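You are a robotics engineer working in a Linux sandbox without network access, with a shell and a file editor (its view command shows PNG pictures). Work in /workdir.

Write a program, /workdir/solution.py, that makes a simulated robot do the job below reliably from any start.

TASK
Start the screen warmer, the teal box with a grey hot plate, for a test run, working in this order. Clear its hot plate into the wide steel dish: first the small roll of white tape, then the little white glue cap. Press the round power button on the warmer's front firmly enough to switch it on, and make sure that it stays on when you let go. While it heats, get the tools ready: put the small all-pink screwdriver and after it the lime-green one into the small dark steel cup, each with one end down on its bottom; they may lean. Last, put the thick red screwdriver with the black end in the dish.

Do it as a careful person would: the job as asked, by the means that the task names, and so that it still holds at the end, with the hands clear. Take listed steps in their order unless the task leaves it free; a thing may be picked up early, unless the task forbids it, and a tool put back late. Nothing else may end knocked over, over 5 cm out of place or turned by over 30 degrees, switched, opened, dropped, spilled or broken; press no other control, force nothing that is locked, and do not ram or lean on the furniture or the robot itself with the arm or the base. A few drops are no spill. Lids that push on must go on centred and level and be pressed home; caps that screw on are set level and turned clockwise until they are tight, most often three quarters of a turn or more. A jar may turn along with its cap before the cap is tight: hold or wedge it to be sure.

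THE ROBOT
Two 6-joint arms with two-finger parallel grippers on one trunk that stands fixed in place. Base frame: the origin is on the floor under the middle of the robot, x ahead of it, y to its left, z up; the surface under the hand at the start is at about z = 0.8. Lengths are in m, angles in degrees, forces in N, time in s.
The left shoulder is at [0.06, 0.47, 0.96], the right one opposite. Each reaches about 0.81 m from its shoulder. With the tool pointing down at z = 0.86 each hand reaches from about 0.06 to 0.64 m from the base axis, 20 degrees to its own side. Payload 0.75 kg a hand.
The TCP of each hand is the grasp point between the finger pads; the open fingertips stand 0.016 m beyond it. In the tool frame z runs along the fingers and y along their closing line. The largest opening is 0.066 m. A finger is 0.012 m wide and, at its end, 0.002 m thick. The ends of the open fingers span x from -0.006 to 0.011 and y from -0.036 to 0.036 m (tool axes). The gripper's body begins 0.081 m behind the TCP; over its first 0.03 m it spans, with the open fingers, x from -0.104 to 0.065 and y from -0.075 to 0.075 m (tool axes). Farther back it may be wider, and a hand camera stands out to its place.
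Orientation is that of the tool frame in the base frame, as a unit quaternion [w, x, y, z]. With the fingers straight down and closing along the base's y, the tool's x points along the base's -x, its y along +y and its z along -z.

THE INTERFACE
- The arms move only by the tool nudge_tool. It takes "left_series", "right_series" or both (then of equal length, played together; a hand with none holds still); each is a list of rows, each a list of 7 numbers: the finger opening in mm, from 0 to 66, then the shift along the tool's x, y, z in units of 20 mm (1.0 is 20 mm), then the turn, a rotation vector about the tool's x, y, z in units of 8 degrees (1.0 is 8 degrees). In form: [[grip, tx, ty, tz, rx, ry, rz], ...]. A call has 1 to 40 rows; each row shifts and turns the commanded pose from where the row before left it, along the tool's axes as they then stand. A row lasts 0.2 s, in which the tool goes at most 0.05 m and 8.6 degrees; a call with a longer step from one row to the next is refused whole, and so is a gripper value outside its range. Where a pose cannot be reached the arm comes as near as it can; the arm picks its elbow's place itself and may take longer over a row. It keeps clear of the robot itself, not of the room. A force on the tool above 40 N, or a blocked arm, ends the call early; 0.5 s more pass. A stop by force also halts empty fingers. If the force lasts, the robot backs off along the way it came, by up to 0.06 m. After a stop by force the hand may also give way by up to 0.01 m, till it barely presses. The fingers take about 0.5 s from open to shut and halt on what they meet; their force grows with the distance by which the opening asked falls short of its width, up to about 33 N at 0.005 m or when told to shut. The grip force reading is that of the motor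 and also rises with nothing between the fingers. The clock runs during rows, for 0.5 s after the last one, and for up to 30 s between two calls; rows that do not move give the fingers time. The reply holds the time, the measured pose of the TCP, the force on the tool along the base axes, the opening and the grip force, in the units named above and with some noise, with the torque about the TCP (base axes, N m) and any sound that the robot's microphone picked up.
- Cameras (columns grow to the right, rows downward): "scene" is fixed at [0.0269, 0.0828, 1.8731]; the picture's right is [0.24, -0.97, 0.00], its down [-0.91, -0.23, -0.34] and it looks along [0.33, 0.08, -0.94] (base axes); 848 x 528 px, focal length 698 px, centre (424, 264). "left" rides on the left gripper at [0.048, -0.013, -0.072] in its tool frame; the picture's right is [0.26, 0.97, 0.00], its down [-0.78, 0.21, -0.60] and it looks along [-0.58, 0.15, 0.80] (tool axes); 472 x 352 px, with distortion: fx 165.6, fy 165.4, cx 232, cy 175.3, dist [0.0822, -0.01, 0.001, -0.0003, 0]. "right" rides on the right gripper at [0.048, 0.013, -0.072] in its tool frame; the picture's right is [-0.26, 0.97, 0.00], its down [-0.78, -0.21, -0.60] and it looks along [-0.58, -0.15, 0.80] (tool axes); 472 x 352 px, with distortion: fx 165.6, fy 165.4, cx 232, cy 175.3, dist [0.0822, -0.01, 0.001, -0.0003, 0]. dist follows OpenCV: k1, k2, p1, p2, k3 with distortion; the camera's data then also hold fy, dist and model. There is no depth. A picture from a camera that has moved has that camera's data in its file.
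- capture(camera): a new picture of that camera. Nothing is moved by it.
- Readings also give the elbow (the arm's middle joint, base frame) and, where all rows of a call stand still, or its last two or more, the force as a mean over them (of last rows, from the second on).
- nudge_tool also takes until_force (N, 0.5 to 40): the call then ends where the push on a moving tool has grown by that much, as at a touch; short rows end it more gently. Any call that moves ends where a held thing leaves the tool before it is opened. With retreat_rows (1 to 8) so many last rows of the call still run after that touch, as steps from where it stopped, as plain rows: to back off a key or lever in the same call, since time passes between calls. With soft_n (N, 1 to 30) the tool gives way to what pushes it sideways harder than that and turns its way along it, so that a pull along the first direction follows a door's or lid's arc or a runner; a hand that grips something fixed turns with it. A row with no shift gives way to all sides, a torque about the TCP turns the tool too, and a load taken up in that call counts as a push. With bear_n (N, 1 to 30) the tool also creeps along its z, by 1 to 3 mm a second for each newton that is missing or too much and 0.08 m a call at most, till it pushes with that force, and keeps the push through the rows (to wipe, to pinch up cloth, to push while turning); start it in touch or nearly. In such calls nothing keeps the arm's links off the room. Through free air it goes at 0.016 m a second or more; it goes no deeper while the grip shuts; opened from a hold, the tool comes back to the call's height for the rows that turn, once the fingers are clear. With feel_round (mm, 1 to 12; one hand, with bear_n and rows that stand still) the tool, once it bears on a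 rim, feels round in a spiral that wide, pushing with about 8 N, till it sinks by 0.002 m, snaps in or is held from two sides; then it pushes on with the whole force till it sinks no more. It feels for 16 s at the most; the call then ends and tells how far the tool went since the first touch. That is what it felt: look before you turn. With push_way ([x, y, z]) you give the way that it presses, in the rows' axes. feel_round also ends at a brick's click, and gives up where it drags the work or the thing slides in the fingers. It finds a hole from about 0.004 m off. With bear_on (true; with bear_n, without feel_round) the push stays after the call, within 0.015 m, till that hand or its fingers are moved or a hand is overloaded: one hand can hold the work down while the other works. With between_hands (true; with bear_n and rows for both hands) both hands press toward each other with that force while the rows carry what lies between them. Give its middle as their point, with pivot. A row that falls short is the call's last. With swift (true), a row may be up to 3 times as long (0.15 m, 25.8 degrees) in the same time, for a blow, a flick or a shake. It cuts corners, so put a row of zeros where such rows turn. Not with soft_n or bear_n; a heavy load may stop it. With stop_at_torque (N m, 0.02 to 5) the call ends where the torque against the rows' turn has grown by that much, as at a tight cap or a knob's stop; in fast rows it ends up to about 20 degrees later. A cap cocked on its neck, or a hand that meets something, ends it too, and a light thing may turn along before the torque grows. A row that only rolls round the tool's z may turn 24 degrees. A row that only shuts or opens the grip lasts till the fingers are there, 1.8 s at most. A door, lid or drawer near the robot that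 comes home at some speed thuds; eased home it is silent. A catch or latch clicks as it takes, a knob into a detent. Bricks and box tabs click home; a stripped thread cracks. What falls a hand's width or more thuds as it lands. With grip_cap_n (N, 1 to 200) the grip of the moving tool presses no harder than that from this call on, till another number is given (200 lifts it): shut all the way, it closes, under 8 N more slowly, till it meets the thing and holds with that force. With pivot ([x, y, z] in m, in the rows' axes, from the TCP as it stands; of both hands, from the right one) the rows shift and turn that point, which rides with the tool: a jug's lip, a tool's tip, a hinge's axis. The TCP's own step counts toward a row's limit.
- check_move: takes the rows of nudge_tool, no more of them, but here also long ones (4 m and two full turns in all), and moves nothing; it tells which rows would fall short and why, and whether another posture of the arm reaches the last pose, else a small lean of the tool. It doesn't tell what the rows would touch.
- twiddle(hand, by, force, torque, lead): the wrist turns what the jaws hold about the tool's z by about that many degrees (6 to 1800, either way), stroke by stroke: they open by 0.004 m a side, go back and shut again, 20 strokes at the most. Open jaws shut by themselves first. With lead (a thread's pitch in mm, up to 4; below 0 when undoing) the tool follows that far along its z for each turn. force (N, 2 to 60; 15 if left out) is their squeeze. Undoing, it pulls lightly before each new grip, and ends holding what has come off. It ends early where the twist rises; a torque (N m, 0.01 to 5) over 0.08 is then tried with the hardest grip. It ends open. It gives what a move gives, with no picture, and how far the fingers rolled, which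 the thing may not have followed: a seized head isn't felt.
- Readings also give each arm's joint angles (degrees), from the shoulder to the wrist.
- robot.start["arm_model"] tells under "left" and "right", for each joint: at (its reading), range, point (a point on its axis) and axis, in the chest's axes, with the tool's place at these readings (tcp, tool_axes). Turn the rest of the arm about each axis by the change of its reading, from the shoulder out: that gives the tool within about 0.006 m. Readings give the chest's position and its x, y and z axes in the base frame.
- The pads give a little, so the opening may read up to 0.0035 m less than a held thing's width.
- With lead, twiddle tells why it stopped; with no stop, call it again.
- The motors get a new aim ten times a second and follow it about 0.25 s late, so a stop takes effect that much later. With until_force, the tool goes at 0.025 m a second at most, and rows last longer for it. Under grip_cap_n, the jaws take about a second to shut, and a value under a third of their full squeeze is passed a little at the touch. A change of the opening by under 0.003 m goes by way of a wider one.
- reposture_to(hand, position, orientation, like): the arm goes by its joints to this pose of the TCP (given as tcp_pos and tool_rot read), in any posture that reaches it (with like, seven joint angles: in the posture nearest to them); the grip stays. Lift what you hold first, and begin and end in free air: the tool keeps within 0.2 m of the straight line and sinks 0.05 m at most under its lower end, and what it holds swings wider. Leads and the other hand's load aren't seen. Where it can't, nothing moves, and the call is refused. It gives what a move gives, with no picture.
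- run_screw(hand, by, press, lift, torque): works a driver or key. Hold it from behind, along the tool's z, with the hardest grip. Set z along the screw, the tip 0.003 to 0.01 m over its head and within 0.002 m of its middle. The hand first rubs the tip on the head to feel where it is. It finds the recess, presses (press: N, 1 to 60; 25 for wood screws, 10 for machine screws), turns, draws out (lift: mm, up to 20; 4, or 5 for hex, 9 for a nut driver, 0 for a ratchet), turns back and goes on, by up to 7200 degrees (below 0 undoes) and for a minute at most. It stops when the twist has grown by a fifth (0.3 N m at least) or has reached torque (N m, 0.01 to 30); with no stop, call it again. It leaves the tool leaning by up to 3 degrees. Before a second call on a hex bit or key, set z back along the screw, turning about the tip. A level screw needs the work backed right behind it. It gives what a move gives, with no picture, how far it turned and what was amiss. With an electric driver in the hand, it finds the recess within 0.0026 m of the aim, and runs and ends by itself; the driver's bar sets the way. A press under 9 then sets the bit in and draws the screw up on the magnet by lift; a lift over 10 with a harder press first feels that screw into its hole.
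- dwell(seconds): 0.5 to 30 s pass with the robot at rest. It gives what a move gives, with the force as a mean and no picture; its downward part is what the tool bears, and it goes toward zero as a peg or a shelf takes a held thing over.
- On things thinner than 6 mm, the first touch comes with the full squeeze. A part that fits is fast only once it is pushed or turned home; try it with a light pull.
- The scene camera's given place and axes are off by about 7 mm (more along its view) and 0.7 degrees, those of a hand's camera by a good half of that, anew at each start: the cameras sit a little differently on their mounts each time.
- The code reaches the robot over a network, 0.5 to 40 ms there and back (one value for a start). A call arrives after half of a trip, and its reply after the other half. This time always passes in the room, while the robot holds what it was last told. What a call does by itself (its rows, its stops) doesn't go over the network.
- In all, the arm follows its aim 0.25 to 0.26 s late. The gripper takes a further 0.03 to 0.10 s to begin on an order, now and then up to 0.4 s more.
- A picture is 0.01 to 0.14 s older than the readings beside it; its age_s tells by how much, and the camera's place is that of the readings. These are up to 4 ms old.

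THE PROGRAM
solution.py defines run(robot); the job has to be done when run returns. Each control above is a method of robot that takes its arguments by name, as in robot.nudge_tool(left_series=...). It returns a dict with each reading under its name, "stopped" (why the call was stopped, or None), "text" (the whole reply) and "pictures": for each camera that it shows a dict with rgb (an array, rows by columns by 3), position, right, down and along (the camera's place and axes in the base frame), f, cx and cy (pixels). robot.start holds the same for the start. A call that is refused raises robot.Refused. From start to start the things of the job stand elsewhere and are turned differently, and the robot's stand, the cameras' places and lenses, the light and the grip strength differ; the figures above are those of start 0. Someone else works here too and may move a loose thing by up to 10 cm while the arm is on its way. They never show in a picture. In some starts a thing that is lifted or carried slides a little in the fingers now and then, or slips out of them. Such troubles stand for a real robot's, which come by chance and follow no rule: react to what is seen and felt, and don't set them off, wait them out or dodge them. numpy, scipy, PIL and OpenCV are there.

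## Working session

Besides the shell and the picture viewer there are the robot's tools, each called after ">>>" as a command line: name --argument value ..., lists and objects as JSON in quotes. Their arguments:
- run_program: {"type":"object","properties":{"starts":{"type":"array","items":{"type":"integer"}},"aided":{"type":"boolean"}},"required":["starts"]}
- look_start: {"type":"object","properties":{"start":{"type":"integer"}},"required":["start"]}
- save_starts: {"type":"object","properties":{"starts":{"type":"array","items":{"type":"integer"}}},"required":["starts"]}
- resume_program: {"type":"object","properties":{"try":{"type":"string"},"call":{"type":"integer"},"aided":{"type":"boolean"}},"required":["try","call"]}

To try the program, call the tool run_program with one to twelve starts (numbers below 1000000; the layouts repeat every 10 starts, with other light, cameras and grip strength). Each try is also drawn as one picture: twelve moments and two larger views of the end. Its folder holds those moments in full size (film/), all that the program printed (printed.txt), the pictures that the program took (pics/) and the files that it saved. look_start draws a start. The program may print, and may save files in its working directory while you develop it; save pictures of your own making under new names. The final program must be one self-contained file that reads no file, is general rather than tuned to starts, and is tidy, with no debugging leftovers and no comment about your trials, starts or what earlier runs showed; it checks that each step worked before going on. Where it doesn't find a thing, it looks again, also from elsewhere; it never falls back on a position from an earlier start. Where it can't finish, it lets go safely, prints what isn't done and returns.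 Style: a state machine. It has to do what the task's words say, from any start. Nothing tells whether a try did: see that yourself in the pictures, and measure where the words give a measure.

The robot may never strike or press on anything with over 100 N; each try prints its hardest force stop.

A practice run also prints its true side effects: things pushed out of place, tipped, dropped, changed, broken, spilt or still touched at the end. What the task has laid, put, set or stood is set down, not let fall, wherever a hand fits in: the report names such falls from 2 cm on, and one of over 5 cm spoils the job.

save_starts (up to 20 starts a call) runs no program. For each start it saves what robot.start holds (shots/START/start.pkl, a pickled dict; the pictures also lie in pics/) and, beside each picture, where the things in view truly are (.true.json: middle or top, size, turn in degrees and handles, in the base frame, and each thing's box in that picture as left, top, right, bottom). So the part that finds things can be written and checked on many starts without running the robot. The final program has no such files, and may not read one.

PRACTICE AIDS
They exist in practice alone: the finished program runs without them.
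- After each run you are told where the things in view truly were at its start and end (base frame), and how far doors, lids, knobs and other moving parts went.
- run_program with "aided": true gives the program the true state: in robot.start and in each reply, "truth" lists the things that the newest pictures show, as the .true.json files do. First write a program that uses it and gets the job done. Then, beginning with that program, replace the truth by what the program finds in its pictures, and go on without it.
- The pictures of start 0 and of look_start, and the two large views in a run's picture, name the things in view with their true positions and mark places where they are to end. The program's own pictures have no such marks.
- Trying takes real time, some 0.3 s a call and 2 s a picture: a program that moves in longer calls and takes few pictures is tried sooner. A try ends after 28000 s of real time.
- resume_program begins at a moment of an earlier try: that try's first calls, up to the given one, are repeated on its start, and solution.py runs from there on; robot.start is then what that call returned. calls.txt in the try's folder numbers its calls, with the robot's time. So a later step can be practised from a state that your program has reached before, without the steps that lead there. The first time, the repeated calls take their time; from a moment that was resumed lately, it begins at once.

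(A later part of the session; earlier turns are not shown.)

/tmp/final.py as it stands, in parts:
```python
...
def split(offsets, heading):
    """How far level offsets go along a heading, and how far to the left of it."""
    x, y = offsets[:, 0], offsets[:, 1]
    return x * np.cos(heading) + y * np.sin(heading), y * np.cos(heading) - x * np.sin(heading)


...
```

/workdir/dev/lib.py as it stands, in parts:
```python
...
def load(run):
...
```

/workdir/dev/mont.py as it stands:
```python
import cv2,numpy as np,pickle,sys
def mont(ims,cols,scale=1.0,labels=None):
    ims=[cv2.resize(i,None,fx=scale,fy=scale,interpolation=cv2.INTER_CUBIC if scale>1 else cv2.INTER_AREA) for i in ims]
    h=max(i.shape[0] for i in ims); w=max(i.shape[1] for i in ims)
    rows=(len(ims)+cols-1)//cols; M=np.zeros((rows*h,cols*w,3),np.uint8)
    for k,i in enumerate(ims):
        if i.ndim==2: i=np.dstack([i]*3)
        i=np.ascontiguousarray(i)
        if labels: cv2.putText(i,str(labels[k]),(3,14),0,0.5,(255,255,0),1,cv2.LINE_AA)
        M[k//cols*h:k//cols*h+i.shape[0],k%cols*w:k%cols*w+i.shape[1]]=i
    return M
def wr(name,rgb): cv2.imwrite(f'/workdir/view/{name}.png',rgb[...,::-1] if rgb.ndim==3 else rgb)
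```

>>> run_program --starts '[408,417,426,435,444]'

```text
start 408: the program ran to its end; ended at 905 s after 371 calls; force stops 0; side effects: none; picture: runs/030_start408/film.png
truly, at the start (base frame, m): tape roll middle [0.425, 0.58, 0.891], turned -90.0 degrees; steel parts dish middle [0.595, -0.019, 0.821], turned -90.0 degrees; glue cap middle [0.355, 0.58, 0.895], turned -90.0 degrees; screen warmer key middle [0.313, 0.57, 0.837], slid to -0.0 (shut 0.0, open 0.002); pink screwdriver middle [0.498, -0.232, 0.806], turned 83.0 degrees; steel rinse cup middle [0.383, 0.126, 0.826], turned -5.0 degrees; green screwdriver middle [0.383, 0.239, 0.807], turned -144.0 degrees; red screwdriver middle [0.499, 0.163, 0.808], turned -104.0 degrees; screen film middle [0.344, -0.078, 0.811], turned -172.0 degrees; opened phone middle [0.344, -0.075, 0.807], turned 8.0 degrees; green swivel cap middle [0.336, 0.204, 0.81], turned to 0.0 degrees (shut 0.0, open 360.0); speaker mesh middle [0.323, -0.188, 0.803], turned -142.0 degrees; silicone repair mat middle [0.378, -0.163, 0.802], turned -90.0 degrees; phone back cover middle [0.48, -0.077, 0.808], turned 94.0 degrees; red swivel cap middle [0.43, 0.18, 0.809], turned to -0.0 degrees (shut 0.0, open 360.0); gold screwdriver middle [0.431, 0.33, 0.806], turned 11.0 degrees
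truly, at the end (base frame, m): tape roll middle [0.589, 0.001, 0.821], turned 104.0 degrees; steel parts dish middle [0.594, -0.018, 0.821], turned -92.0 degrees; glue cap middle [0.569, -0.028, 0.825], turned -49.0 degrees; screen warmer key middle [0.315, 0.57, 0.837], slid to -0.0 (shut 0.0, open 0.002); pink screwdriver middle [0.397, 0.13, 0.842], turned 39.0 degrees; steel rinse cup middle [0.383, 0.126, 0.826], turned -5.0 degrees; green screwdriver middle [0.372, 0.116, 0.845], turned -121.0 degrees; red screwdriver middle [0.6, -0.049, 0.836], turned 151.0 degrees; bottle cap middle [0.36, -0.494, 0.98], turned -152.0 degrees; screen warmer middle [0.391, 0.65, 0.842], turned -90.0 degrees; alcohol bottle middle [0.36, -0.494, 0.893], turned -152.0 degrees; main board middle [0.35, -0.83, 0.801], turned -78.0 degrees; screen warmer cord middle [0.366, 0.913, 0.81]; pliers middle [0.349, -0.958, 0.808], turned -10.0 degrees; red lead middle [0.476, -0.598, 0.805]; black wrapper middle [0.437, -0.499, 0.8], its own corners [[0.398, -0.48, 0.8], [0.409, -0.534, 0.8], [0.476, -0.518, 0.8], [0.465, -0.465, 0.801]], 100% lying open
truly, parts that move: screen warmer key slides from 0 (shut) to 2 (open) mm: -0 at the start, -0 to 1.5 on the way, -0 at the end; green swivel cap turns from 0 (shut) to 360 (open) degrees: 0 at the start, 0 to 1.4 on the way, 1.4 at the end; red swivel cap turns from 0 (shut) to 360 (open) degrees: -0 at the start, -1.8 to 3.8 on the way, 3.8 at the end; gold swivel cap turns from 0 (shut) to 360 (open) degrees: 0.1 at the start, 0.1 to 0.1 on the way, 0.1 at the end; broad tweezer leg turns from 0 (shut) to 4 (open) degrees: -0 at the start, -0 to -0 on the way, -0 at the end; fine tweezer leg turns from 0 (shut) to 6 (open) degrees: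 -0 at the start, -0 to -0 on the way, -0 at the end; pink swivel cap turns from 0 (shut) to 360 (open) degrees: -0 at the start, -2.5 to -0 on the way, -2.5 at the end; battery starter key slides from 0 (shut) to 2 (open) mm: -0 at the start, -0 to -0 on the way, -0 at the end
Setback while trying to put the red screwdriver in the dish: the red screwdriver is not seen resting in the steel dish
The job is done.

start 417: the program ran to its end; ended at 743 s after 314 calls; force stops 0; side effects: none; picture: runs/030_start417/film.png
truly, at the start (base frame, m): tape roll middle [0.425, 0.58, 0.891], turned -90.0 degrees; steel parts dish middle [0.595, -0.019, 0.821], turned -90.0 degrees; glue cap middle [0.355, 0.58, 0.895], turned -90.0 degrees; screen warmer key middle [0.313, 0.57, 0.837], slid to -0.0 (shut 0.0, open 0.002); pink screwdriver middle [0.498, -0.232, 0.806], turned 83.0 degrees; steel rinse cup middle [0.439, 0.065, 0.826], turned -120.0 degrees; green screwdriver middle [0.383, 0.239, 0.807], turned -144.0 degrees; red screwdriver middle [0.499, 0.164, 0.808], turned -104.0 degrees; bottle cap middle [0.36, -0.494, 0.98], turned -152.0 degrees; alcohol bottle middle [0.36, -0.494, 0.893], turned -152.0 degrees; microfibre cloth middle [0.438, -0.424, 0.805], its own corners [[0.376, -0.418, 0.803], [0.391, -0.463, 0.804], [0.496, -0.44, 0.806], [0.473, -0.374, 0.803]], 44% lying open; black wrapper middle [0.437, -0.499, 0.8], its own corners [[0.399, -0.48, 0.8], [0.409, -0.534, 0.8], [0.476, -0.518, 0.8], [0.465, -0.465, 0.801]], 100% lying open; camera module middle [0.475, -0.449, 0.806], turned -115.0 degrees; broad tweezer leg middle [0.362, -0.365, 0.81], turned to -0.0 degrees (shut 0.0, open 4.0); old battery middle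 [0.49, -0.432, 0.802], turned -124.0 degrees; broad tweezers middle [0.36, -0.367, 0.806], turned -125.0 degrees
truly, at the end (base frame, m): tape roll middle [0.588, 0.003, 0.821], turned -58.0 degrees; steel parts dish middle [0.595, -0.019, 0.821], turned -90.0 degrees; screen warmer key middle [0.313, 0.57, 0.837], slid to -0.0 (shut 0.0, open 0.002); pink screwdriver middle [0.442, 0.078, 0.843], turned 45.0 degrees; steel rinse cup middle [0.439, 0.065, 0.826], turned -119.0 degrees; green screwdriver middle [0.439, 0.05, 0.845], turned -106.0 degrees; red screwdriver middle [0.595, -0.044, 0.835], turned 124.0 degrees; screen warmer middle [0.39, 0.65, 0.842], turned -90.0 degrees; alcohol bottle middle [0.36, -0.494, 0.893], turned -152.0 degrees; main board middle [0.35, -0.83, 0.801], turned -78.0 degrees; screen warmer cord middle [0.366, 0.913, 0.81]; red lead middle [0.476, -0.598, 0.805]; pliers middle [0.35, -0.958, 0.808], turned -10.0 degrees; black wrapper middle [0.437, -0.499, 0.8], its own corners [[0.399, -0.48, 0.8], [0.409, -0.534, 0.8], [0.476, -0.518, 0.8], [0.465, -0.465, 0.801]], 100% lying open
truly, parts that move: screen warmer key slides from 0 (shut) to 2 (open) mm: -0 at the start, -0 to 1.5 on the way, -0 at the end; broad tweezer leg turns from 0 (shut) to 4 (open) degrees: -0 at the start, -0 to -0 on the way, -0 at the end; gold swivel cap turns from 0 (shut) to 360 (open) degrees: 0.1 at the start, 0.1 to 0.1 on the way, 0.1 at the end; green swivel cap turns from 0 (shut) to 360 (open) degrees: 0 at the start, 0 to 2.2 on the way, 2.2 at the end; red swivel cap turns from 0 (shut) to 360 (open) degrees: -0 at the start, -0 to 11.1 on the way, 11.1 at the end; fine tweezer leg turns from 0 (shut) to 6 (open) degrees: -0 at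 the start, -0 to -0 on the way, -0 at the end; pink swivel cap turns from 0 (shut) to 360 (open) degrees: -0 at the start, -1.4 to -0 on the way, -1.4 at the end; battery starter key slides from 0 (shut) to 2 (open) mm: -0 at the start, -0 to -0 on the way, -0 at the end
The job is done.

start 426: the program ran to its end; ended at 714 s after 315 calls; force stops 0; side effects: none; picture: runs/030_start426/film.png
truly, at the start (base frame, m): tape roll middle [0.425, 0.58, 0.891], turned -90.0 degrees; steel parts dish middle [0.595, -0.019, 0.821], turned -90.0 degrees; glue cap middle [0.355, 0.58, 0.895], turned -90.0 degrees; screen warmer key middle [0.313, 0.57, 0.837], slid to -0.0 (shut 0.0, open 0.002); pink screwdriver middle [0.498, -0.232, 0.806], turned 83.0 degrees; steel rinse cup middle [0.336, 0.089, 0.826], turned -140.0 degrees; green screwdriver middle [0.383, 0.239, 0.807], turned -144.0 degrees; red screwdriver middle [0.499, 0.164, 0.808], turned -104.0 degrees; bottle cap middle [0.36, -0.494, 0.98], turned -152.0 degrees; alcohol bottle middle [0.36, -0.494, 0.893], turned -152.0 degrees; microfibre cloth middle [0.438, -0.424, 0.805], its own corners [[0.376, -0.418, 0.803], [0.391, -0.463, 0.804], [0.496, -0.44, 0.806], [0.473, -0.374, 0.803]], 44% lying open; black wrapper middle [0.437, -0.499, 0.8], its own corners [[0.399, -0.48, 0.8], [0.409, -0.534, 0.8], [0.476, -0.518, 0.8], [0.465, -0.465, 0.801]], 100% lying open; camera module middle [0.475, -0.449, 0.806], turned -115.0 degrees; broad tweezer leg middle [0.362, -0.365, 0.81], turned to -0.0 degrees (shut 0.0, open 4.0); old battery middle [0.49, -0.432, 0.802], turned -124.0 degrees; broad tweezers middle [0.36, -0.367, 0.806], turned -125.0 degrees
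truly, at the end (base frame, m): tape roll middle [0.576, -0.013, 0.821], turned 93.0 degrees; steel parts dish middle [0.596, -0.018, 0.821], turned -88.0 degrees; glue cap middle [0.599, 0.016, 0.825], turned -17.0 degrees; screen warmer key middle [0.314, 0.57, 0.837], slid to -0.0 (shut 0.0, open 0.002); pink screwdriver middle [0.334, 0.103, 0.843], turned 15.0 degrees; steel rinse cup middle [0.336, 0.089, 0.826], turned -140.0 degrees; green screwdriver middle [0.335, 0.075, 0.845], turned -101.0 degrees; red screwdriver middle [0.603, -0.044, 0.835], turned 150.0 degrees; bottle cap middle [0.36, -0.494, 0.98], turned -152.0 degrees; screen warmer middle [0.39, 0.65, 0.842], turned -90.0 degrees; alcohol bottle middle [0.36, -0.494, 0.893], turned -152.0 degrees; main board middle [0.35, -0.83, 0.801], turned -78.0 degrees; screen warmer cord middle [0.366, 0.913, 0.81]; red lead middle [0.476, -0.598, 0.805]; pliers middle [0.35, -0.958, 0.808], turned -10.0 degrees; black wrapper middle [0.437, -0.499, 0.8], its own corners [[0.399, -0.48, 0.8], [0.409, -0.534, 0.8], [0.476, -0.518, 0.8], [0.465, -0.465, 0.801]], 100% lying open
truly, parts that move: screen warmer key slides from 0 (shut) to 2 (open) mm: -0 at the start, -0 to 1.5 on the way, -0 at the end; broad tweezer leg turns from 0 (shut) to 4 (open) degrees: -0 at the start, -0 to -0 on the way, -0 at the end; gold swivel cap turns from 0 (shut) to 360 (open) degrees: 0.1 at the start, 0.1 to 0.1 on the way, 0.1 at the end; green swivel cap turns from 0 (shut) to 360 (open) degrees: 0 at the start, 0 to 0.8 on the way, 0.8 at the end; red swivel cap turns from 0 (shut) to 360 (open) degrees: -0 at the start, -5.1 to 5.4 on the way, 5.4 at the end; fine tweezer leg turns from 0 (shut) to 6 (open) degrees: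 -0 at the start, -0 to -0 on the way, -0 at the end; pink swivel cap turns from 0 (shut) to 360 (open) degrees: -0 at the start, -0.3 to -0 on the way, -0.3 at the end; battery starter key slides from 0 (shut) to 2 (open) mm: -0 at the start, -0 to -0 on the way, -0 at the end
The job is done.

start 435: the program ran to its end; ended at 753 s after 337 calls; force stops 0; side effects: none; picture: runs/030_start435/film.png
truly, at the start (base frame, m): tape roll middle [0.425, 0.58, 0.891], turned -90.0 degrees; steel parts dish middle [0.595, -0.019, 0.821], turned -90.0 degrees; glue cap middle [0.355, 0.58, 0.895], turned -90.0 degrees; screen warmer key middle [0.313, 0.57, 0.837], slid to -0.0 (shut 0.0, open 0.002); pink screwdriver middle [0.498, -0.232, 0.806], turned 83.0 degrees; steel rinse cup middle [0.336, 0.101, 0.826], turned -19.0 degrees; green screwdriver middle [0.383, 0.239, 0.807], turned -144.0 degrees; red screwdriver middle [0.499, 0.164, 0.808], turned -104.0 degrees; bottle cap middle [0.36, -0.494, 0.98], turned -152.0 degrees; alcohol bottle middle [0.36, -0.494, 0.893], turned -152.0 degrees; microfibre cloth middle [0.438, -0.424, 0.805], its own corners [[0.376, -0.418, 0.803], [0.391, -0.463, 0.804], [0.496, -0.44, 0.806], [0.473, -0.374, 0.803]], 44% lying open; black wrapper middle [0.437, -0.499, 0.8], its own corners [[0.399, -0.48, 0.8], [0.409, -0.534, 0.8], [0.476, -0.518, 0.8], [0.465, -0.465, 0.801]], 100% lying open; camera module middle [0.475, -0.449, 0.806], turned -115.0 degrees; broad tweezer leg middle [0.362, -0.365, 0.81], turned to -0.0 degrees (shut 0.0, open 4.0); old battery middle [0.49, -0.432, 0.802], turned -124.0 degrees; broad tweezers middle [0.36, -0.367, 0.806], turned -125.0 degrees
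truly, at the end (base frame, m): tape roll middle [0.572, -0.014, 0.821], turned 113.0 degrees; steel parts dish middle [0.595, -0.019, 0.821], turned -90.0 degrees; screen warmer key middle [0.313, 0.57, 0.837], slid to -0.0 (shut 0.0, open 0.002); pink screwdriver middle [0.344, 0.109, 0.842], turned 45.0 degrees; steel rinse cup middle [0.336, 0.101, 0.826], turned -19.0 degrees; green screwdriver middle [0.322, 0.094, 0.846], turned -135.0 degrees; red screwdriver middle [0.599, -0.042, 0.835], turned 168.0 degrees; bottle cap middle [0.36, -0.494, 0.98], turned -152.0 degrees; screen warmer middle [0.39, 0.65, 0.842], turned -90.0 degrees; alcohol bottle middle [0.36, -0.494, 0.893], turned -152.0 degrees; main board middle [0.35, -0.83, 0.801], turned -78.0 degrees; screen warmer cord middle [0.366, 0.913, 0.81]; red lead middle [0.476, -0.598, 0.805]; pliers middle [0.35, -0.958, 0.808], turned -10.0 degrees; black wrapper middle [0.437, -0.499, 0.8], its own corners [[0.399, -0.48, 0.8], [0.409, -0.534, 0.8], [0.476, -0.518, 0.8], [0.465, -0.465, 0.801]], 100% lying open
truly, parts that move: screen warmer key slides from 0 (shut) to 2 (open) mm: -0 at the start, -0 to 1.5 on the way, -0 at the end; broad tweezer leg turns from 0 (shut) to 4 (open) degrees: -0 at the start, -0 to -0 on the way, -0 at the end; green swivel cap turns from 0 (shut) to 360 (open) degrees: 0 at the start, -1.7 to 0 on the way, -1.7 at the end; gold swivel cap turns from 0 (shut) to 360 (open) degrees: 0.1 at the start, 0.1 to 0.1 on the way, 0.1 at the end; red swivel cap turns from 0 (shut) to 360 (open) degrees: -0 at the start, -0.1 to 10 on the way, 10 at the end; fine tweezer leg turns from 0 (shut) to 6 (open) degrees: -0 at the start, -0 to -0 on the way, -0 at the end; pink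 swivel cap turns from 0 (shut) to 360 (open) degrees: -0 at the start, -0 to 2 on the way, 1.9 at the end; battery starter key slides from 0 (shut) to 2 (open) mm: -0 at the start, -0 to -0 on the way, -0 at the end
Setback while trying to switch the warmer on: the warmer did not stay on
The job is done.

start 444: the program ran to its end; ended at 782 s after 331 calls; force stops 0; side effects: none; picture: runs/030_start444/film.png
truly, at the start (base frame, m): tape roll middle [0.425, 0.58, 0.891], turned -90.0 degrees; steel parts dish middle [0.595, -0.019, 0.821], turned -90.0 degrees; glue cap middle [0.355, 0.58, 0.895], turned -90.0 degrees; screen warmer key middle [0.313, 0.57, 0.837], slid to -0.0 (shut 0.0, open 0.002); pink screwdriver middle [0.498, -0.232, 0.806], turned 83.0 degrees; steel rinse cup middle [0.439, 0.067, 0.826], turned 26.0 degrees; green screwdriver middle [0.383, 0.239, 0.807], turned -144.0 degrees; red screwdriver middle [0.499, 0.164, 0.808], turned -104.0 degrees; bottle cap middle [0.36, -0.494, 0.98], turned -152.0 degrees; alcohol bottle middle [0.36, -0.494, 0.893], turned -152.0 degrees; microfibre cloth middle [0.438, -0.424, 0.805], its own corners [[0.376, -0.418, 0.803], [0.391, -0.463, 0.804], [0.496, -0.44, 0.806], [0.473, -0.374, 0.803]], 44% lying open; black wrapper middle [0.437, -0.499, 0.8], its own corners [[0.399, -0.48, 0.8], [0.409, -0.534, 0.8], [0.476, -0.518, 0.8], [0.465, -0.465, 0.801]], 100% lying open; camera module middle [0.475, -0.449, 0.806], turned -115.0 degrees; broad tweezer leg middle [0.362, -0.365, 0.81], turned to -0.0 degrees (shut 0.0, open 4.0); old battery middle [0.49, -0.432, 0.802], turned -124.0 degrees; broad tweezers middle [0.36, -0.367, 0.806], turned -125.0 degrees
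truly, at the end (base frame, m): tape roll middle [0.577, -0.012, 0.821], turned -13.0 degrees; steel parts dish middle [0.595, -0.018, 0.821], turned -90.0 degrees; screen warmer key middle [0.314, 0.57, 0.837], slid to -0.0 (shut 0.0, open 0.002); pink screwdriver middle [0.447, 0.078, 0.842], turned 66.0 degrees; steel rinse cup middle [0.439, 0.067, 0.826], turned 26.0 degrees; green screwdriver middle [0.429, 0.055, 0.846], turned -115.0 degrees; red screwdriver middle [0.607, -0.04, 0.835], turned 179.0 degrees; screen warmer middle [0.39, 0.65, 0.842], turned -90.0 degrees; alcohol bottle middle [0.36, -0.494, 0.893], turned -152.0 degrees; main board middle [0.35, -0.83, 0.801], turned -78.0 degrees; screen warmer cord middle [0.366, 0.913, 0.81]; red lead middle [0.476, -0.598, 0.805]; pliers middle [0.35, -0.958, 0.808], turned -10.0 degrees; black wrapper middle [0.437, -0.499, 0.8], its own corners [[0.399, -0.48, 0.8], [0.409, -0.534, 0.8], [0.476, -0.518, 0.8], [0.465, -0.465, 0.801]], 100% lying open
truly, parts that move: screen warmer key slides from 0 (shut) to 2 (open) mm: -0 at the start, -0 to 1.5 on the way, -0 at the end; broad tweezer leg turns from 0 (shut) to 4 (open) degrees: -0 at the start, -0 to -0 on the way, -0 at the end; green swivel cap turns from 0 (shut) to 360 (open) degrees: 0 at the start, -0.2 to 0 on the way, -0.2 at the end; gold swivel cap turns from 0 (shut) to 360 (open) degrees: 0.1 at the start, 0.1 to 0.1 on the way, 0.1 at the end; red swivel cap turns from 0 (shut) to 360 (open) degrees: -0 at the start, -0 to 4.8 on the way, 4.8 at the end; fine tweezer leg turns from 0 (shut) to 6 (open) degrees: -0 at the start, -0 to -0 on the way, -0 at the end; pink swivel cap turns from 0 (shut) to 360 (open) degrees: -0 at the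 start, -3.1 to -0 on the way, -2.5 at the end; battery starter key slides from 0 (shut) to 2 (open) mm: -0 at the start, -0 to -0 on the way, -0 at the end
The job is done.
```

```bash
cd /workdir && cmp solution.py dev/final_029.py.txt && cat dev/endpics.py && python3 dev/endpics.py 030 && ls runs/030_start408/pics | grep png | tail -40 | tr '\n' ' '
```

```text
# usage: endpics.py RUNPREFIX ; last close views of dish, cup and display, and the plate, per start
import glob,json,sys,cv2,numpy as np
sys.path.insert(0,'/workdir/dev'); import tab
from mont import mont,wr
def proj(j,p):
    d=np.array(p)-j['position']; z=d@j['along']; return np.array([d@j['right']/z*j['f']+j['cx'],d@j['down']/z*j['f']+j['cy']]),z
ims=[];lab=[]
for run in sorted(sum((glob.glob(f'/workdir/runs/{p}*') for p in sys.argv[1:]),[])):
    st=int(run.split('start')[-1]); cup=np.array(tab.truth(st%10)['steel rinse cup']['centre'])+(0,0,0.025)
    fs=sorted(glob.glob(run+'/pics/*.json'),key=lambda f:int(f.split('/')[-1].split('_')[0])); J=[(f,json.load(open(f))) for f in fs]
    def crop(f,j,p,r):
        u,z=proj(j,p); k=r*j['f']/z; im=cv2.imread(f[:-4]+'png')[...,::-1]; n=200
        return cv2.warpAffine(im,np.array([[2*k/n,0,u[0]-k],[0,2*k/n,u[1]-k]]),(n,n),flags=cv2.INTER_CUBIC|cv2.WARP_INVERSE_MAP)
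    for p,r,cnt in (((0.595,-0.019,0.825),0.095,2),(cup,0.085,2),((0.31,0.595,0.837),0.07,1)):
        near=[(f,j) for f,j in J if 'scene' not in f and 0.05<proj(j,p)[1]<0.3 and np.linalg.norm(proj(j,p)[0]-(j['cx'],j['cy']))<130 and (cnt==2 or j['along'][2]>-0.5)]
        if cnt==2: near=[(f,j) for f,j in near if np.linalg.norm(np.cross(np.array(p)-j['position'],j['along']))/np.linalg.norm(np.array(p)-j['position'])<0.6]
        best=sorted(near[-4:],key=lambda x:np.linalg.norm(np.array(p)-x[1]['position']))[:cnt] if cnt==2 and r<0.09 else near[-cnt:]
        if r>0.09:
            late=[x for x in near if int(x[0].split('/')[-1].split('_')[0])>0][-6:]
            best=sorted(late,key=lambda x:np.linalg.norm(proj(x[1],p)[0]-(x[1]['cx']+0,x[1]['cy']-60)))[:2]
        for f,j in best: ims.append(crop(f,j,p,r)); lab.append(f"{st}:{f.split('/')[-1].split('_')[0]}")
    f,j=[x for x in J if 'scene' in x[0]][-1]; ims.append(crop(f,j,(0.39,0.65,0.884),0.15)); lab.append(str(st))
wr('a',mont(ims,6,1,lab))
277_scene.png 279_left.png 281_left.png 282_scene.png 286_left.png 288_left.png 295_left.png 297_left.png 298_scene.png 300_left.png 301_left.png 318_left.png 321_left.png 322_scene.png 325_left.png 328_left.png 330_left.png 335_right.png 341_scene.png 344_right.png 347_right.png 348_scene.png 351_left.png 354_left.png 355_scene.png 360_left.png 362_left.png 368_left.png 370_left.png 371_scene.png 373_left.png 374_left.png 390_left.png 394_left.png 395_scene.png 398_left.png 400_left.png 401_scene.png 403_left.png 405_left.png 
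```

View /workdir/view/a.png

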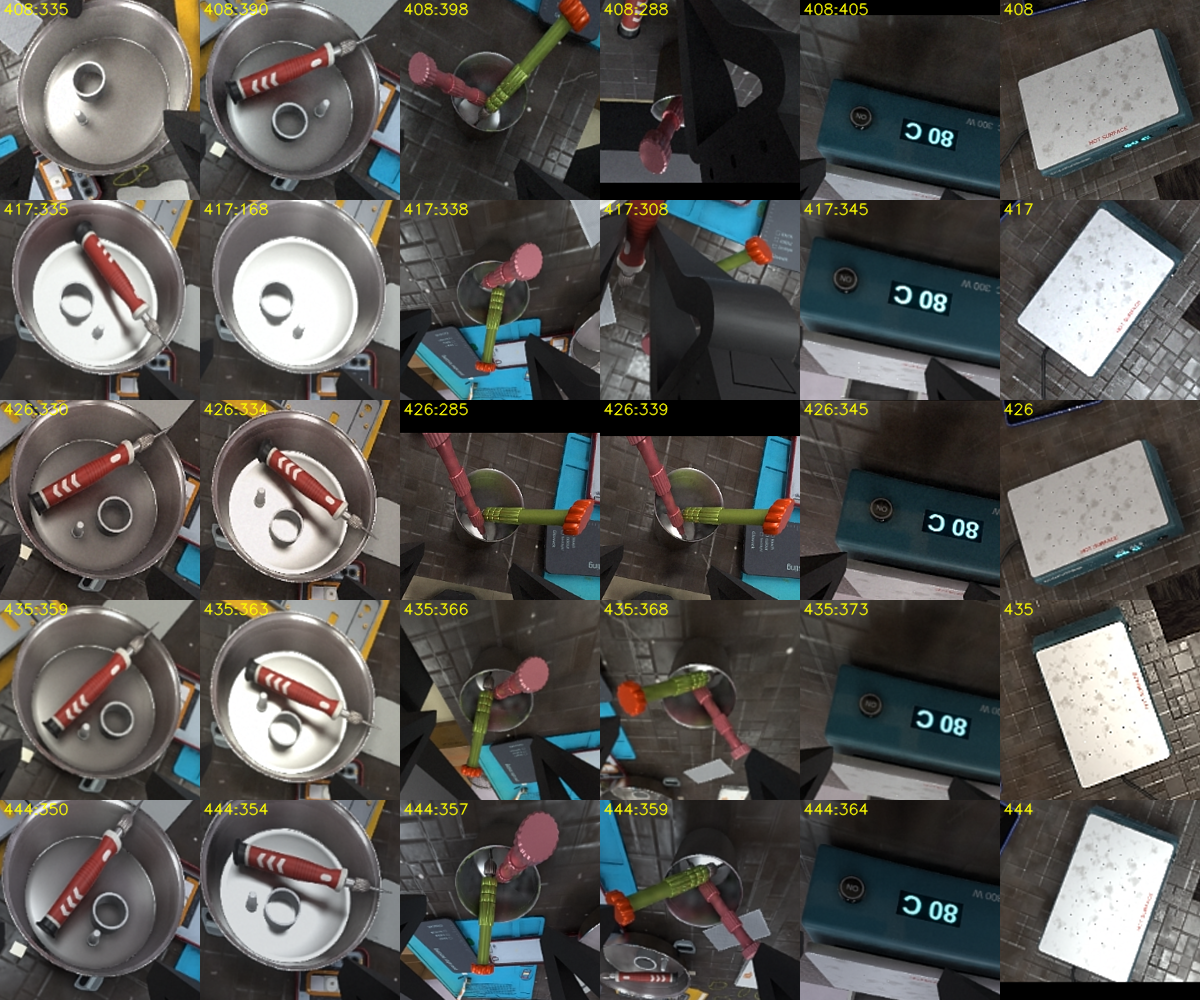

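```bash
cd /workdir && python3 - <<'EOF'
import sys,cv2,numpy as np
sys.path.insert(0,'dev')
from mont import mont,wr
R='runs/030_start408/pics/'
names='286_left 288_left 295_left 297_left 300_left 301_left 318_left 321_left 325_left 328_left 335_right 344_right 347_right 351_left 360_left 368_left'.split()
ims=[cv2.resize(cv2.imread(R+n+'.png')[...,::-1],(354,264),interpolation=cv2.INTER_AREA) for n in names]
ims=[(255*(i/255.)**0.75).astype(np.uint8) for i in ims]
wr('a',mont(ims,4,1,names))
EOF
sed -n 255,345p runs/030_start408/calls.txt | awk '{printf "%s:%s:%s ",$1,$2,substr($4,1,3)}'
```

```text
255:618.1:cap 256:620.3:nud 257:620.3:cap 258:622.4:nud 259:624.3:nud 260:625.2:nud 261:627.2:nud 262:629.3:nud 263:629.3:cap 264:636.5:nud 265:636.5:cap 266:636.5:cap 267:643.1:nud 268:643.1:cap 269:643.3:cap 270:644.5:nud 271:645.4:nud 272:647.6:nud 273:648.5:nud 274:650.4:nud 275:651.4:nud 276:653.5:nud 277:654.4:nud 278:655.7:nud 279:656.7:nud 280:658.0:nud 281:661.1:nud 282:668.8:nud 283:669.7:nud 284:671.0:nud 285:671.0:cap 286:679.7:nud 287:682.0:nud 288:682.1:cap 289:682.1:cap 290:693.5:nud 291:695.6:nud 292:695.6:cap 293:704.5:nud 294:707.6:nud 295:707.7:cap 296:709.8:nud 297:709.8:cap 298:718.8:nud 299:720.7:nud 300:727.0:nud 301:727.0:cap 302:729.8:dwe 303:730.7:nud 304:731.8:nud 305:732.9:nud 306:735.1:nud 307:735.1:cap 308:744.0:nud 309:746.2:nud 310:746.2:cap 311:754.9:nud 312:757.4:nud 313:757.4:cap 314:757.4:cap 315:766.1:nud 316:772.0:nud 317:772.1:cap 318:780.7:nud 319:783.5:nud 320:783.5:cap 321:783.5:cap 322:801.5:nud 323:802.9:nud 324:803.8:nud 325:805.9:nud 326:805.9:cap 327:808.1:nud 328:808.1:cap 329:809.3:nud 330:811.2:nud 331:812.2:nud 332:813.7:nud 333:815.8:nud 334:815.8:cap 335:819.1:nud 336:819.1:cap 337:819.1:cap 338:829.5:nud 339:829.5:cap 340:829.6:cap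 341:830.5:nud 342:831.5:nud 343:833.6:nud 344:834.5:nud 345:836.8:nud 
```

View /workdir/view/a.png

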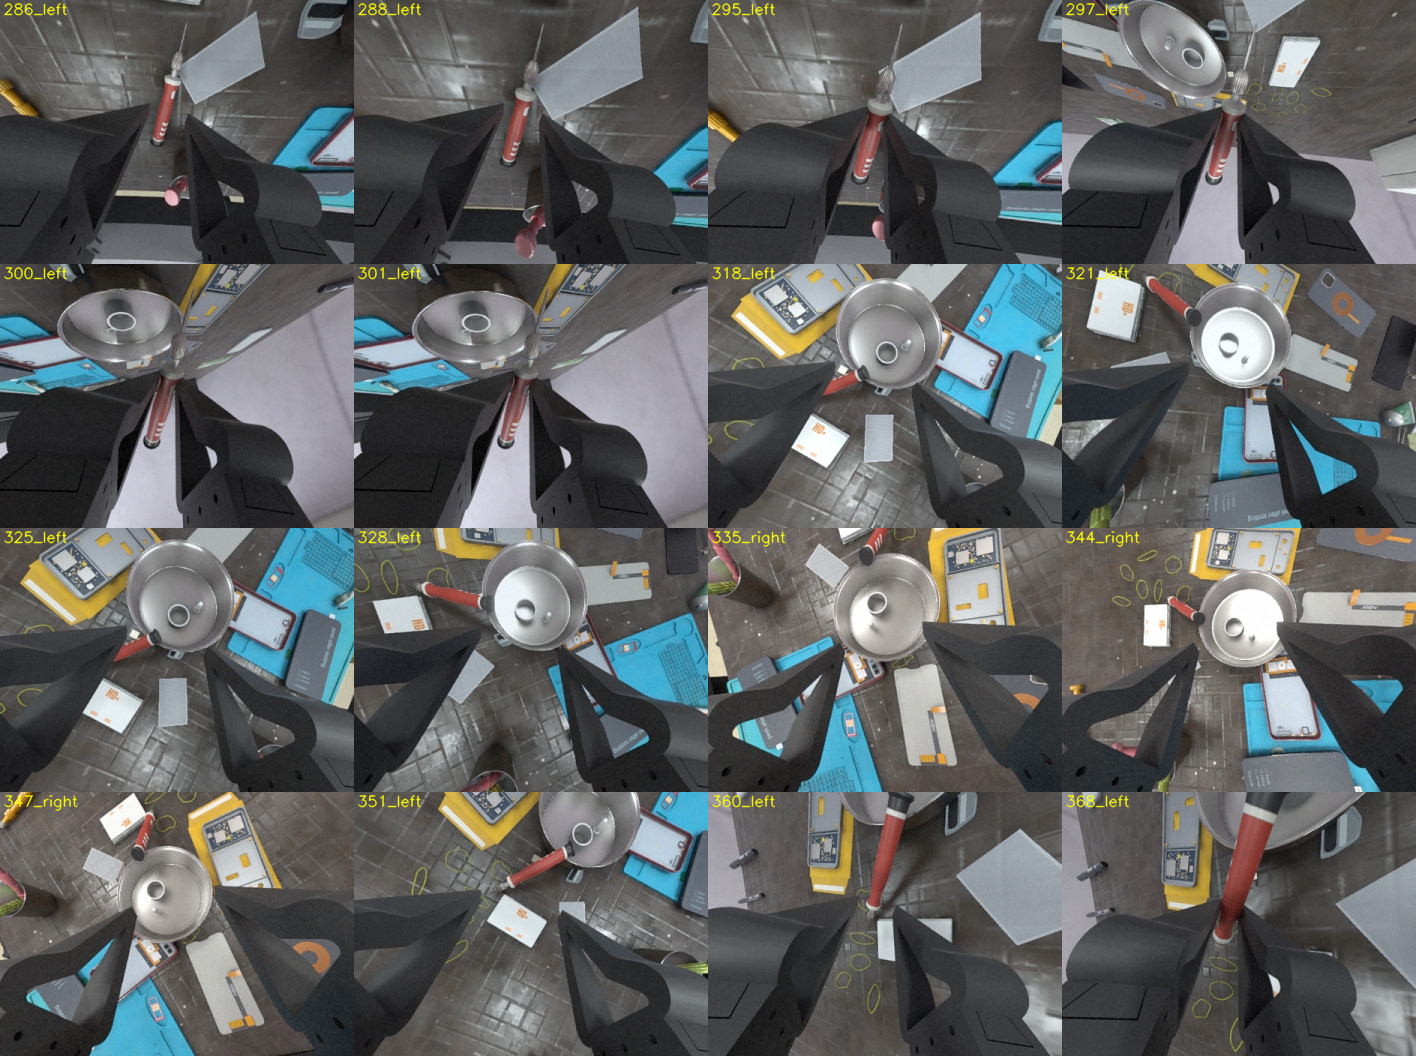

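```bash
cd /workdir && cat runs/030_start408/pics/300_left.json; echo; cat dev/src/08* | sed -n 215,407p; cat > solution.py <<'EOF'
def run(robot):
    for cam in ("scene", "left"):
        r = robot.capture(camera=cam)
        for t in r.get("truth", []):
            if "red screw" in str(t)[:60] or "parts dish" in str(t)[:60]:
                print(cam, str(t)[:330])
    s = robot.start
    print({k: s[k] for k in s if k.startswith("left")})
EOF
```

```text
{"position": [0.6028, 0.1596, 0.939], "right": [0.9561, 0.1321, 0.2617], "down": [-0.2572, -0.0494, 0.9651], "along": [0.1404, -0.99, -0.0133], "f": 165.6, "cx": 232.0, "cy": 175.3, "fy": 165.4, "dist": [0.0822, -0.01, 0.001, -0.0003, 0], "model": "radial", "age_s": 0.047}
        def fine(values):
            opening = self.arm.opening if self.arm.load else FULL_OPENING
            way_down = np.stack([shifted(poses(values), h * UP) for h in (0, 0.04, 0.08)], axis=1)
            return 3 * shortfall(self.free_room(way_down, opening).min(axis=1), 0.035)

        bounds = [(-np.pi, np.pi), (-40 * DEG, 60 * DEG), (distance, distance + 0.15)]
        values, cost = self.choose(rough, fine, bounds)
        return poses(values[None])[0], cost

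    def press(self, button):
        """A pose that has the shut fingertips on the button."""
        def poses(values):
            axes = tool_axes(heading_of(-button[:3, 2]) + values[:, 0], values[:, 1])
            pose = make_pose(button[:3, 3] - axes @ TIP, axes)
            return np.stack([shifted(pose, d * button[:3, 2]) for d in (0.0, 0.03)], axis=1)

        values, cost = self.choose(
            lambda values: self.strain(poses(values)) + values[:, 0] ** 2,
            lambda values: self.crowding(poses(values), 0.0, wanted=12 * MM),
            np.array([(-30, 30), (35, 65)]) * DEG,
        )
        return poses(values[None])[0, 0], cost


class Transfer:
    """How an arm takes a thing and sets it into a vessel.

    A grasp is given by the pads' height on the thing's axis, the fingers' angle to that
    axis and their roll about it; with a flip the hand is turned half round. A placement
    is given by the place of the thing's lower end in the vessel, the heading and lean of
    its axis, and the hand's roll about it.
    """

    def __init__(self, planner, thing, vessel, flip):
        self.planner = planner
        self.bench = planner.bench
        self.thing = thing
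        self.vessel = vessel
        self.flip = rotation(flip * np.pi * UP)
        self.grasp = self.placement = None
        self.upright = not thing.slender and lean_of(self.bench.poses[thing]) < 45 * DEG
        self.wanted_room = 4 * MM if vessel is CUP else 6 * MM

    def grasp_bounds(self):
        balance, length = self.thing.balance, self.thing.length
        heights = balance - 0.18 * length, balance + 0.18 * length
        if self.thing.slender:
            heights = balance - 0.27 * length, length / 2 - 16 * MM  # Short of the swivel cap.
        angles, rolls = ((0, 60), (-180, 180)) if self.upright else ((35, 145), (-40, 40))
        return np.array([heights, np.multiply(angles, DEG), np.multiply(rolls, DEG)])

    def placement_bounds(self):
        leans, rolls = ((0, 0), (0, 0)) if self.upright else ((90, 100), (-60, 60))
        if self.thing.slender:
            leans = (10, 50) if self.vessel is CUP else (92, 108)
        floor = (-self.vessel.floor_radius, self.vessel.floor_radius)
        return np.vstack([floor, floor, np.array([(-180, 180), leans, rolls]) * DEG])

    def opening(self, gap):
        return float(grip_width(self.thing, self.thing.balance)) + gap

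    def grasp_poses(self, grasps):
        """Tool poses that reach as far round the thing as the ground under it allows."""
        thing, pose = self.thing, self.bench.poses[self.thing]
        height, angle, roll = grasps.T
        axes = pose[:3, :3] @ tool_axes(roll, angle) @ self.flip
        tool = make_pose(carry(pose, height[:, None] * UP) - axes @ (PAD_X, 0, FINGERTIP), axes)
        tips = carry(tool, hand_skin(round(self.opening(GRASP_GAP), 3))[0])
        lowest = carry(pose, thing.skin)[:, 2].min() + (1.2 if thing is CAP else 2.5) * MM
        spare = tips[..., 2].min(axis=1) - lowest
        depth = np.minimum(spare / np.maximum(-axes[:, 2, 2], 0.3), min(thing.radius, 9 * MM))
        return backed(tool, -depth[:, None]), depth

    def grasp_pose(self):
        return self.grasp_poses(self.grasp[None])[0][0]

    def held(self, tools, grasps):
        """The thing's poses in the tool frame, rolled so that their y axes lie along the tool's."""
        pose = self.bench.poses[self.thing] @ make_pose(np.zeros(3), rotation(grasps[:, 2:] * UP))
        return np.linalg.inv(tools) @ pose

    def placed(self, placements):
        """The thing's poses from where it is set down up to where it enters the vessel."""
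        vessel, (heading, lean, roll) = self.vessel, placements[:, 2:].T
        floor = vessel.floor + 2 * MM
        offset = np.column_stack([placements[:, :2], np.full(len(placements), floor)])
        pose = resting(self.thing, self.bench.middle(vessel) + offset, heading, lean)
        pose = pose @ make_pose(np.zeros(3), rotation(roll[:, None] * UP))
        entry = (vessel.length / 2 - vessel.floor + 25 * MM) * UP
        if vessel is CUP:
            entry = entry - split(offset, heading)[0][:, None] * level(heading)
        return np.stack([shifted(pose, s * entry) for s in (0, 0.25, 0.6, 1)], axis=1)

    def place_stops(self, placements, held):
        """The tool's poses from where it lets go up to the vessel's mouth, then two on its way out.

        The fingers leave the cup along their own line, lest they lift what stands in it.
        """
        tools = self.placed(placements) @ np.linalg.inv(held)[..., None, :, :]
        way_out = unit(UP * (1.0 if self.vessel is DISH else 0.15) - tools[:, :1, :3, 2])
        return np.hstack([tools, *(shifted(tools[:, :1], d * way_out) for d in (0.025, 0.05))])

    def stops(self, held):
        return self.place_stops(self.placement[None], held)[0]

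    def wall_room(self, points):
        return self.vessel.room_inside(self.bench.local(self.vessel, points)).min(axis=-1)

    def rough_placing(self, placements, held):
        thing, vessel = self.thing, self.vessel
        pose, dish = self.placed(placements)[:, 0], self.bench.middle(DISH)
        cost = shortfall(self.wall_room(carry(pose, thing.spine)), self.wanted_room)
        cost += self.planner.strain(self.place_stops(placements, held)[:, [0, 3]])
        cost += 0.3 * placements[:, 4] ** 2
        if not thing.slender:
            # Small things go side by side in the near half, and leave the middle to a long one.
            nearer, aside = split(placements[:, :2], heading_of(self.planner.chain.shoulder - dish))
            return cost + 3 * (shortfall(nearer, 0.026) + shortfall(np.abs(aside), 0.026))
        if vessel is CUP:
            # A top-heavy thing tips out unless its tip is far from the rim that it leans on.
            ahead, aside = split(placements[:, :2], placements[:, 2])
            to_rim = np.sqrt(np.maximum(vessel.radius**2 - aside**2, 0)) - ahead
            cost += 2 * shortfall(to_rim - 1.05 * vessel.radius, 0.5 * vessel.radius)
            # Two of them lean opposite ways, and neither should bar the way to the dish.
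            cost += 0.4 * np.cos(placements[:, 2] - heading_of(dish - pose[:, :3, 3])) ** 2
            for other in set(self.bench.contents(CUP)) - {thing}:
                other_way = heading_of(self.bench.poses[other][:3, 2])
                cost += 0.6 * shortfall(1 - np.cos(placements[:, 2] - other_way), 1.5)
        else:
            cost += np.sum((pose[:, :2, 3] - dish[:2]) ** 2, axis=1) / 0.04**2
        # The lower the thing's weight is let go of, the less it has left to fall.
        rise = (pose[:, 2, 3] + thing.balance * pose[:, 2, 2]) - self.bench.middle(vessel)[2]
        return cost + 30 * (rise - vessel.floor - (0.05 if vessel is CUP else 0.02))

    def fine_placing(self, placements, held):
        bench, thing, vessel = self.bench, self.thing, self.vessel
        skin = carry(self.placed(placements), thing.skin)
        cost = 2 * shortfall(self.wall_room(skin[:, :3]).min(axis=1), self.wanted_room)
        floor = bench.middle(vessel)[2] + vessel.floor
        if vessel is DISH:
            # Nothing may lie under it either, where it could come to rest on it.
            height = (skin[:, :1, :, 2:] - floor) * UP
            skin = np.hstack([skin, *(skin[:, :1] - s * height for s in (0.2, 0.4, 0.6, 0.8))])
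        apart = bench.distance(skin, self.planner.others(thing, vessel)).min(axis=1)
        # In the cup it may brush the other screwdriver, which readily slides aside.
        cost += 1.5 * shortfall(apart + 4 * MM * (vessel is CUP), 6 * MM)
        stops, opening = self.place_stops(placements, held), self.opening(RELEASE_GAP)
        cost += self.planner.crowding(stops, opening, thing)
        tips, fingers = (carry(stops[:, 0], skin) for skin in hand_skin(round(opening, 3))[:2])
        cost += 4 * shortfall(self.wall_room(fingers), 4 * MM)
        return cost + 2 * shortfall(tips[..., 2].min(axis=1) - floor + 2.7 * MM, 3 * MM)

    def plan(self):
        """Chooses the grasp and the placement together; gives their cost."""
        thing, planner = self.thing, self.planner

        def rough(values):
            tools, depth = self.grasp_poses(values[:, :3])
            cost = planner.strain(np.stack([tools, backed(tools, HOVER)], axis=1))
            cost += 2 * shortfall(depth, min(thing.radius, 7 * MM)) + 3 * tools[:, 2, 1] ** 2
            off_balance = np.abs(values[:, 0] - thing.balance) / thing.length
            cost += 3 * off_balance**2 + 0.6 * shortfall(0.27 - off_balance, 0.09)
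            # The hand camera should see a long thing from the side.
            end_on = tools[:, :3, :3] @ unit(TIP - HAND_CAMERA) @ self.bench.poses[thing][:3, 2]
            cost += 0.4 * thing.slender * end_on**4
            return cost + self.rough_placing(values[:, 3:], self.held(tools, values[:, :3]))

        def fine(values):
            tools = self.grasp_poses(values[:, :3])[0]
            stops = np.stack([backed(tools, s * HOVER) for s in (0, 0.4, 1)], axis=1)
            cost = planner.crowding(stops, self.opening(GRASP_GAP), thing)
            cost += planner.pinching(tools, self.opening(GRASP_GAP), thing)
            return cost + self.fine_placing(values[:, 3:], self.held(tools, values[:, :3]))

        bounds = np.vstack([self.grasp_bounds(), self.placement_bounds()])
        values, cost = planner.choose(rough, fine, bounds)
        self.grasp, self.placement = values[:3], values[3:]
        return cost

    def placing_cost(self, held):
        placement = self.placement[None]
        return (self.rough_placing(placement, held) + self.fine_placing(placement, held))[0]

    def replan(self, held):
        """Chooses the placement anew for the thing as it sits in the hand; gives its cost."""
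        self.placement, cost = self.planner.choose(
            lambda values: self.rough_placing(values, held),
            lambda values: self.fine_placing(values, held),
            self.placement_bounds(), start=self.placement,
        )
        return cost
```

>>> resume_program --try "030_start408" --call 278 --aided true

```text
start 408: the program ran to its end; ended at 656 s after 2 calls; force stops 0; side effects: red driver is still touched; red driver does not stay where it was left; picture: runs/031_start408/film.png
truly, at the start (base frame, m): tape roll middle [0.425, 0.58, 0.891], turned -90.0 degrees; steel parts dish middle [0.595, -0.019, 0.821], turned -90.0 degrees; glue cap middle [0.355, 0.58, 0.895], turned -90.0 degrees; screen warmer key middle [0.313, 0.57, 0.837], slid to -0.0 (shut 0.0, open 0.002); pink screwdriver middle [0.498, -0.232, 0.806], turned 83.0 degrees; steel rinse cup middle [0.383, 0.126, 0.826], turned -5.0 degrees; green screwdriver middle [0.383, 0.239, 0.807], turned -144.0 degrees; red screwdriver middle [0.499, 0.163, 0.808], turned -104.0 degrees; screen film middle [0.344, -0.078, 0.811], turned -172.0 degrees; opened phone middle [0.344, -0.075, 0.807], turned 8.0 degrees; green swivel cap middle [0.336, 0.204, 0.81], turned to 0.0 degrees (shut 0.0, open 360.0); speaker mesh middle [0.323, -0.188, 0.803], turned -142.0 degrees; silicone repair mat middle [0.378, -0.163, 0.802], turned -90.0 degrees; phone back cover middle [0.48, -0.077, 0.808], turned 94.0 degrees; red swivel cap middle [0.43, 0.18, 0.809], turned to -0.0 degrees (shut 0.0, open 360.0); gold screwdriver middle [0.431, 0.33, 0.806], turned 11.0 degrees
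truly, at the end (base frame, m): tape roll middle [0.589, 0.001, 0.821], turned 104.0 degrees; steel parts dish middle [0.594, -0.018, 0.821], turned -92.0 degrees; glue cap middle [0.569, -0.028, 0.825], turned -49.0 degrees; screen warmer key middle [0.315, 0.57, 0.837], slid to -0.0 (shut 0.0, open 0.002); pink screwdriver middle [0.397, 0.13, 0.842], turned 39.0 degrees; steel rinse cup middle [0.383, 0.126, 0.826], turned -5.0 degrees; green screwdriver middle [0.372, 0.116, 0.845], turned -121.0 degrees; red screwdriver middle [0.635, 0.088, 0.829], turned -104.0 degrees; red swivel cap middle [0.599, 0.037, 0.86], turned to -1.8 degrees (shut 0.0, open 360.0); shield can middle [0.635, 0.055, 0.801], turned -87.0 degrees; spare camera lens middle [0.567, 0.043, 0.802], turned -93.0 degrees; lens blister middle [0.562, 0.043, 0.802], turned -93.0 degrees; screen wipe packet middle [0.614, 0.162, 0.809], turned -94.0 degrees; gauze sleeve middle [0.527, 0.12, 0.8], its own corners [[0.489, 0.142, 0.801], [0.525, 0.076, 0.801], [0.566, 0.098, 0.8], [0.529, 0.164, 0.801]], 100% lying open; phone frame middle [0.728, -0.028, 0.806], turned -107.0 degrees; padded envelope middle [0.728, -0.014, 0.802], turned -104.0 degrees
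truly, parts that move: screen warmer key slides from 0 (shut) to 2 (open) mm: -0 at the start, -0 to 1.5 on the way, -0 at the end; green swivel cap turns from 0 (shut) to 360 (open) degrees: 0 at the start, 0 to 1.4 on the way, 1.4 at the end; red swivel cap turns from 0 (shut) to 360 (open) degrees: -0 at the start, -1.8 to -0 on the way, -1.8 at the end; gold swivel cap turns from 0 (shut) to 360 (open) degrees: 0.1 at the start, 0.1 to 0.1 on the way, 0.1 at the end; broad tweezer leg turns from 0 (shut) to 4 (open) degrees: -0 at the start, -0 to -0 on the way, -0 at the end; fine tweezer leg turns from 0 (shut) to 6 (open) degrees: -0 at the start, -0 to -0 on the way, -0 at the end; display flex cable turns from 0 (shut) to 32 (open) degrees: -0 at the start, -0 to -0 on the way, -0 at the end; battery starter key slides from 0 (shut) to 2 (open) mm: -0 at the start, -0 to -0 on the way, -0 at the end
scene {'name': 'steel parts dish', 'centre': [0.594, -0.018, 0.821], 'size': [0.15, 0.146, 0.042], 'yaw': -92.0, 'tilt': 0, 'foot_top_z': [0.8, 0.842]}
scene {'name': 'red screwdriver', 'centre': [0.635, 0.088, 0.829], 'size': [0.017, 0.017, 0.126], 'yaw': -104.0, 'tilt': 116, 'foot_top_z': [0.792, 0.865]}
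left {'name': 'steel parts dish', 'centre': [0.594, -0.018, 0.821], 'size': [0.15, 0.146, 0.042], 'yaw': -92.0, 'tilt': 0, 'foot_top_z': [0.8, 0.842]}
left {'name': 'red screwdriver', 'centre': [0.635, 0.088, 0.829], 'size': [0.017, 0.017, 0.126], 'yaw': -104.0, 'tilt': 116, 'foot_top_z': [0.792, 0.865]}
{'left_tcp_pos': [0.6156, 0.0712, 0.8754], 'left_tool_rot': [0.429, 0.701, 0.549, -0.15], 'left_force': [11.2, -5.5, -1.1], 'left_mean force': [12.07, -5.72, -0.79], 'left_wrist_torque': [0.08, -0.03, -0.05], 'left_opening': 0.0204, 'left_grip_force': 0.0, 'left_joint angles': [26.0, 53.5, 0.0, 55.7, 57.4, 43.0, -112.0], 'left_elbow': [0.3081, 0.3489, 1.0909], "left joints allow a turn about the tool's z of": [60.0, -280.0]}
```

```bash
cd /workdir && cp solution.py dev/probe.py && cp dev/final_029.py.txt solution.py && python3 - <<'EOF'
import json,numpy as np
np.set_printoptions(precision=3,suppress=True)
M=np.array([[0.26,0.97,0],[-0.78,0.21,-0.6],[-0.58,0.15,0.8]]).T
def tool(n):
    j=json.load(open(f'/workdir/runs/030_start408/pics/{n}_left.json')); R=np.column_stack([j['right'],j['down'],j['along']])@np.linalg.inv(M)
    return np.array(j['position'])-R@[0.048,-0.013,-0.072],R
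p0,R0=tool(288); d=R0.T@np.array([np.cos(np.radians(-14)),np.sin(np.radians(-14)),0]); print('rear->tip in tool',d)
for n in (286,288,295,297,300):
    p,R=tool(n); print(n,p,'z',R[:,2],'rear->tip',R@d)
EOF
```

```text
rear->tip in tool [ 0.992  0.002 -0.072]
286 [0.502 0.162 0.873] z [-0.065  0.005 -0.998] rear->tip [ 0.959 -0.238  0.012]
288 [0.504 0.163 0.839] z [-0.072  0.006 -0.997] rear->tip [ 0.96  -0.237  0.005]
295 [0.503 0.165 0.848] z [-0.073  0.011 -0.997] rear->tip [ 0.962 -0.229  0.003]
297 [0.542 0.092 0.972] z [ 0.407 -0.133 -0.904] rear->tip [-0.883  0.269 -0.354]
300 [0.617 0.073 0.935] z [ 0.271 -0.765 -0.584] rear->tip [ 0.34   0.692 -0.619]
```

>>> save_starts --starts '[408]'

```text
shots/408: start.pkl, pics/000_scene.true.json, pics/000_right.true.json, pics/000_left.true.json
```

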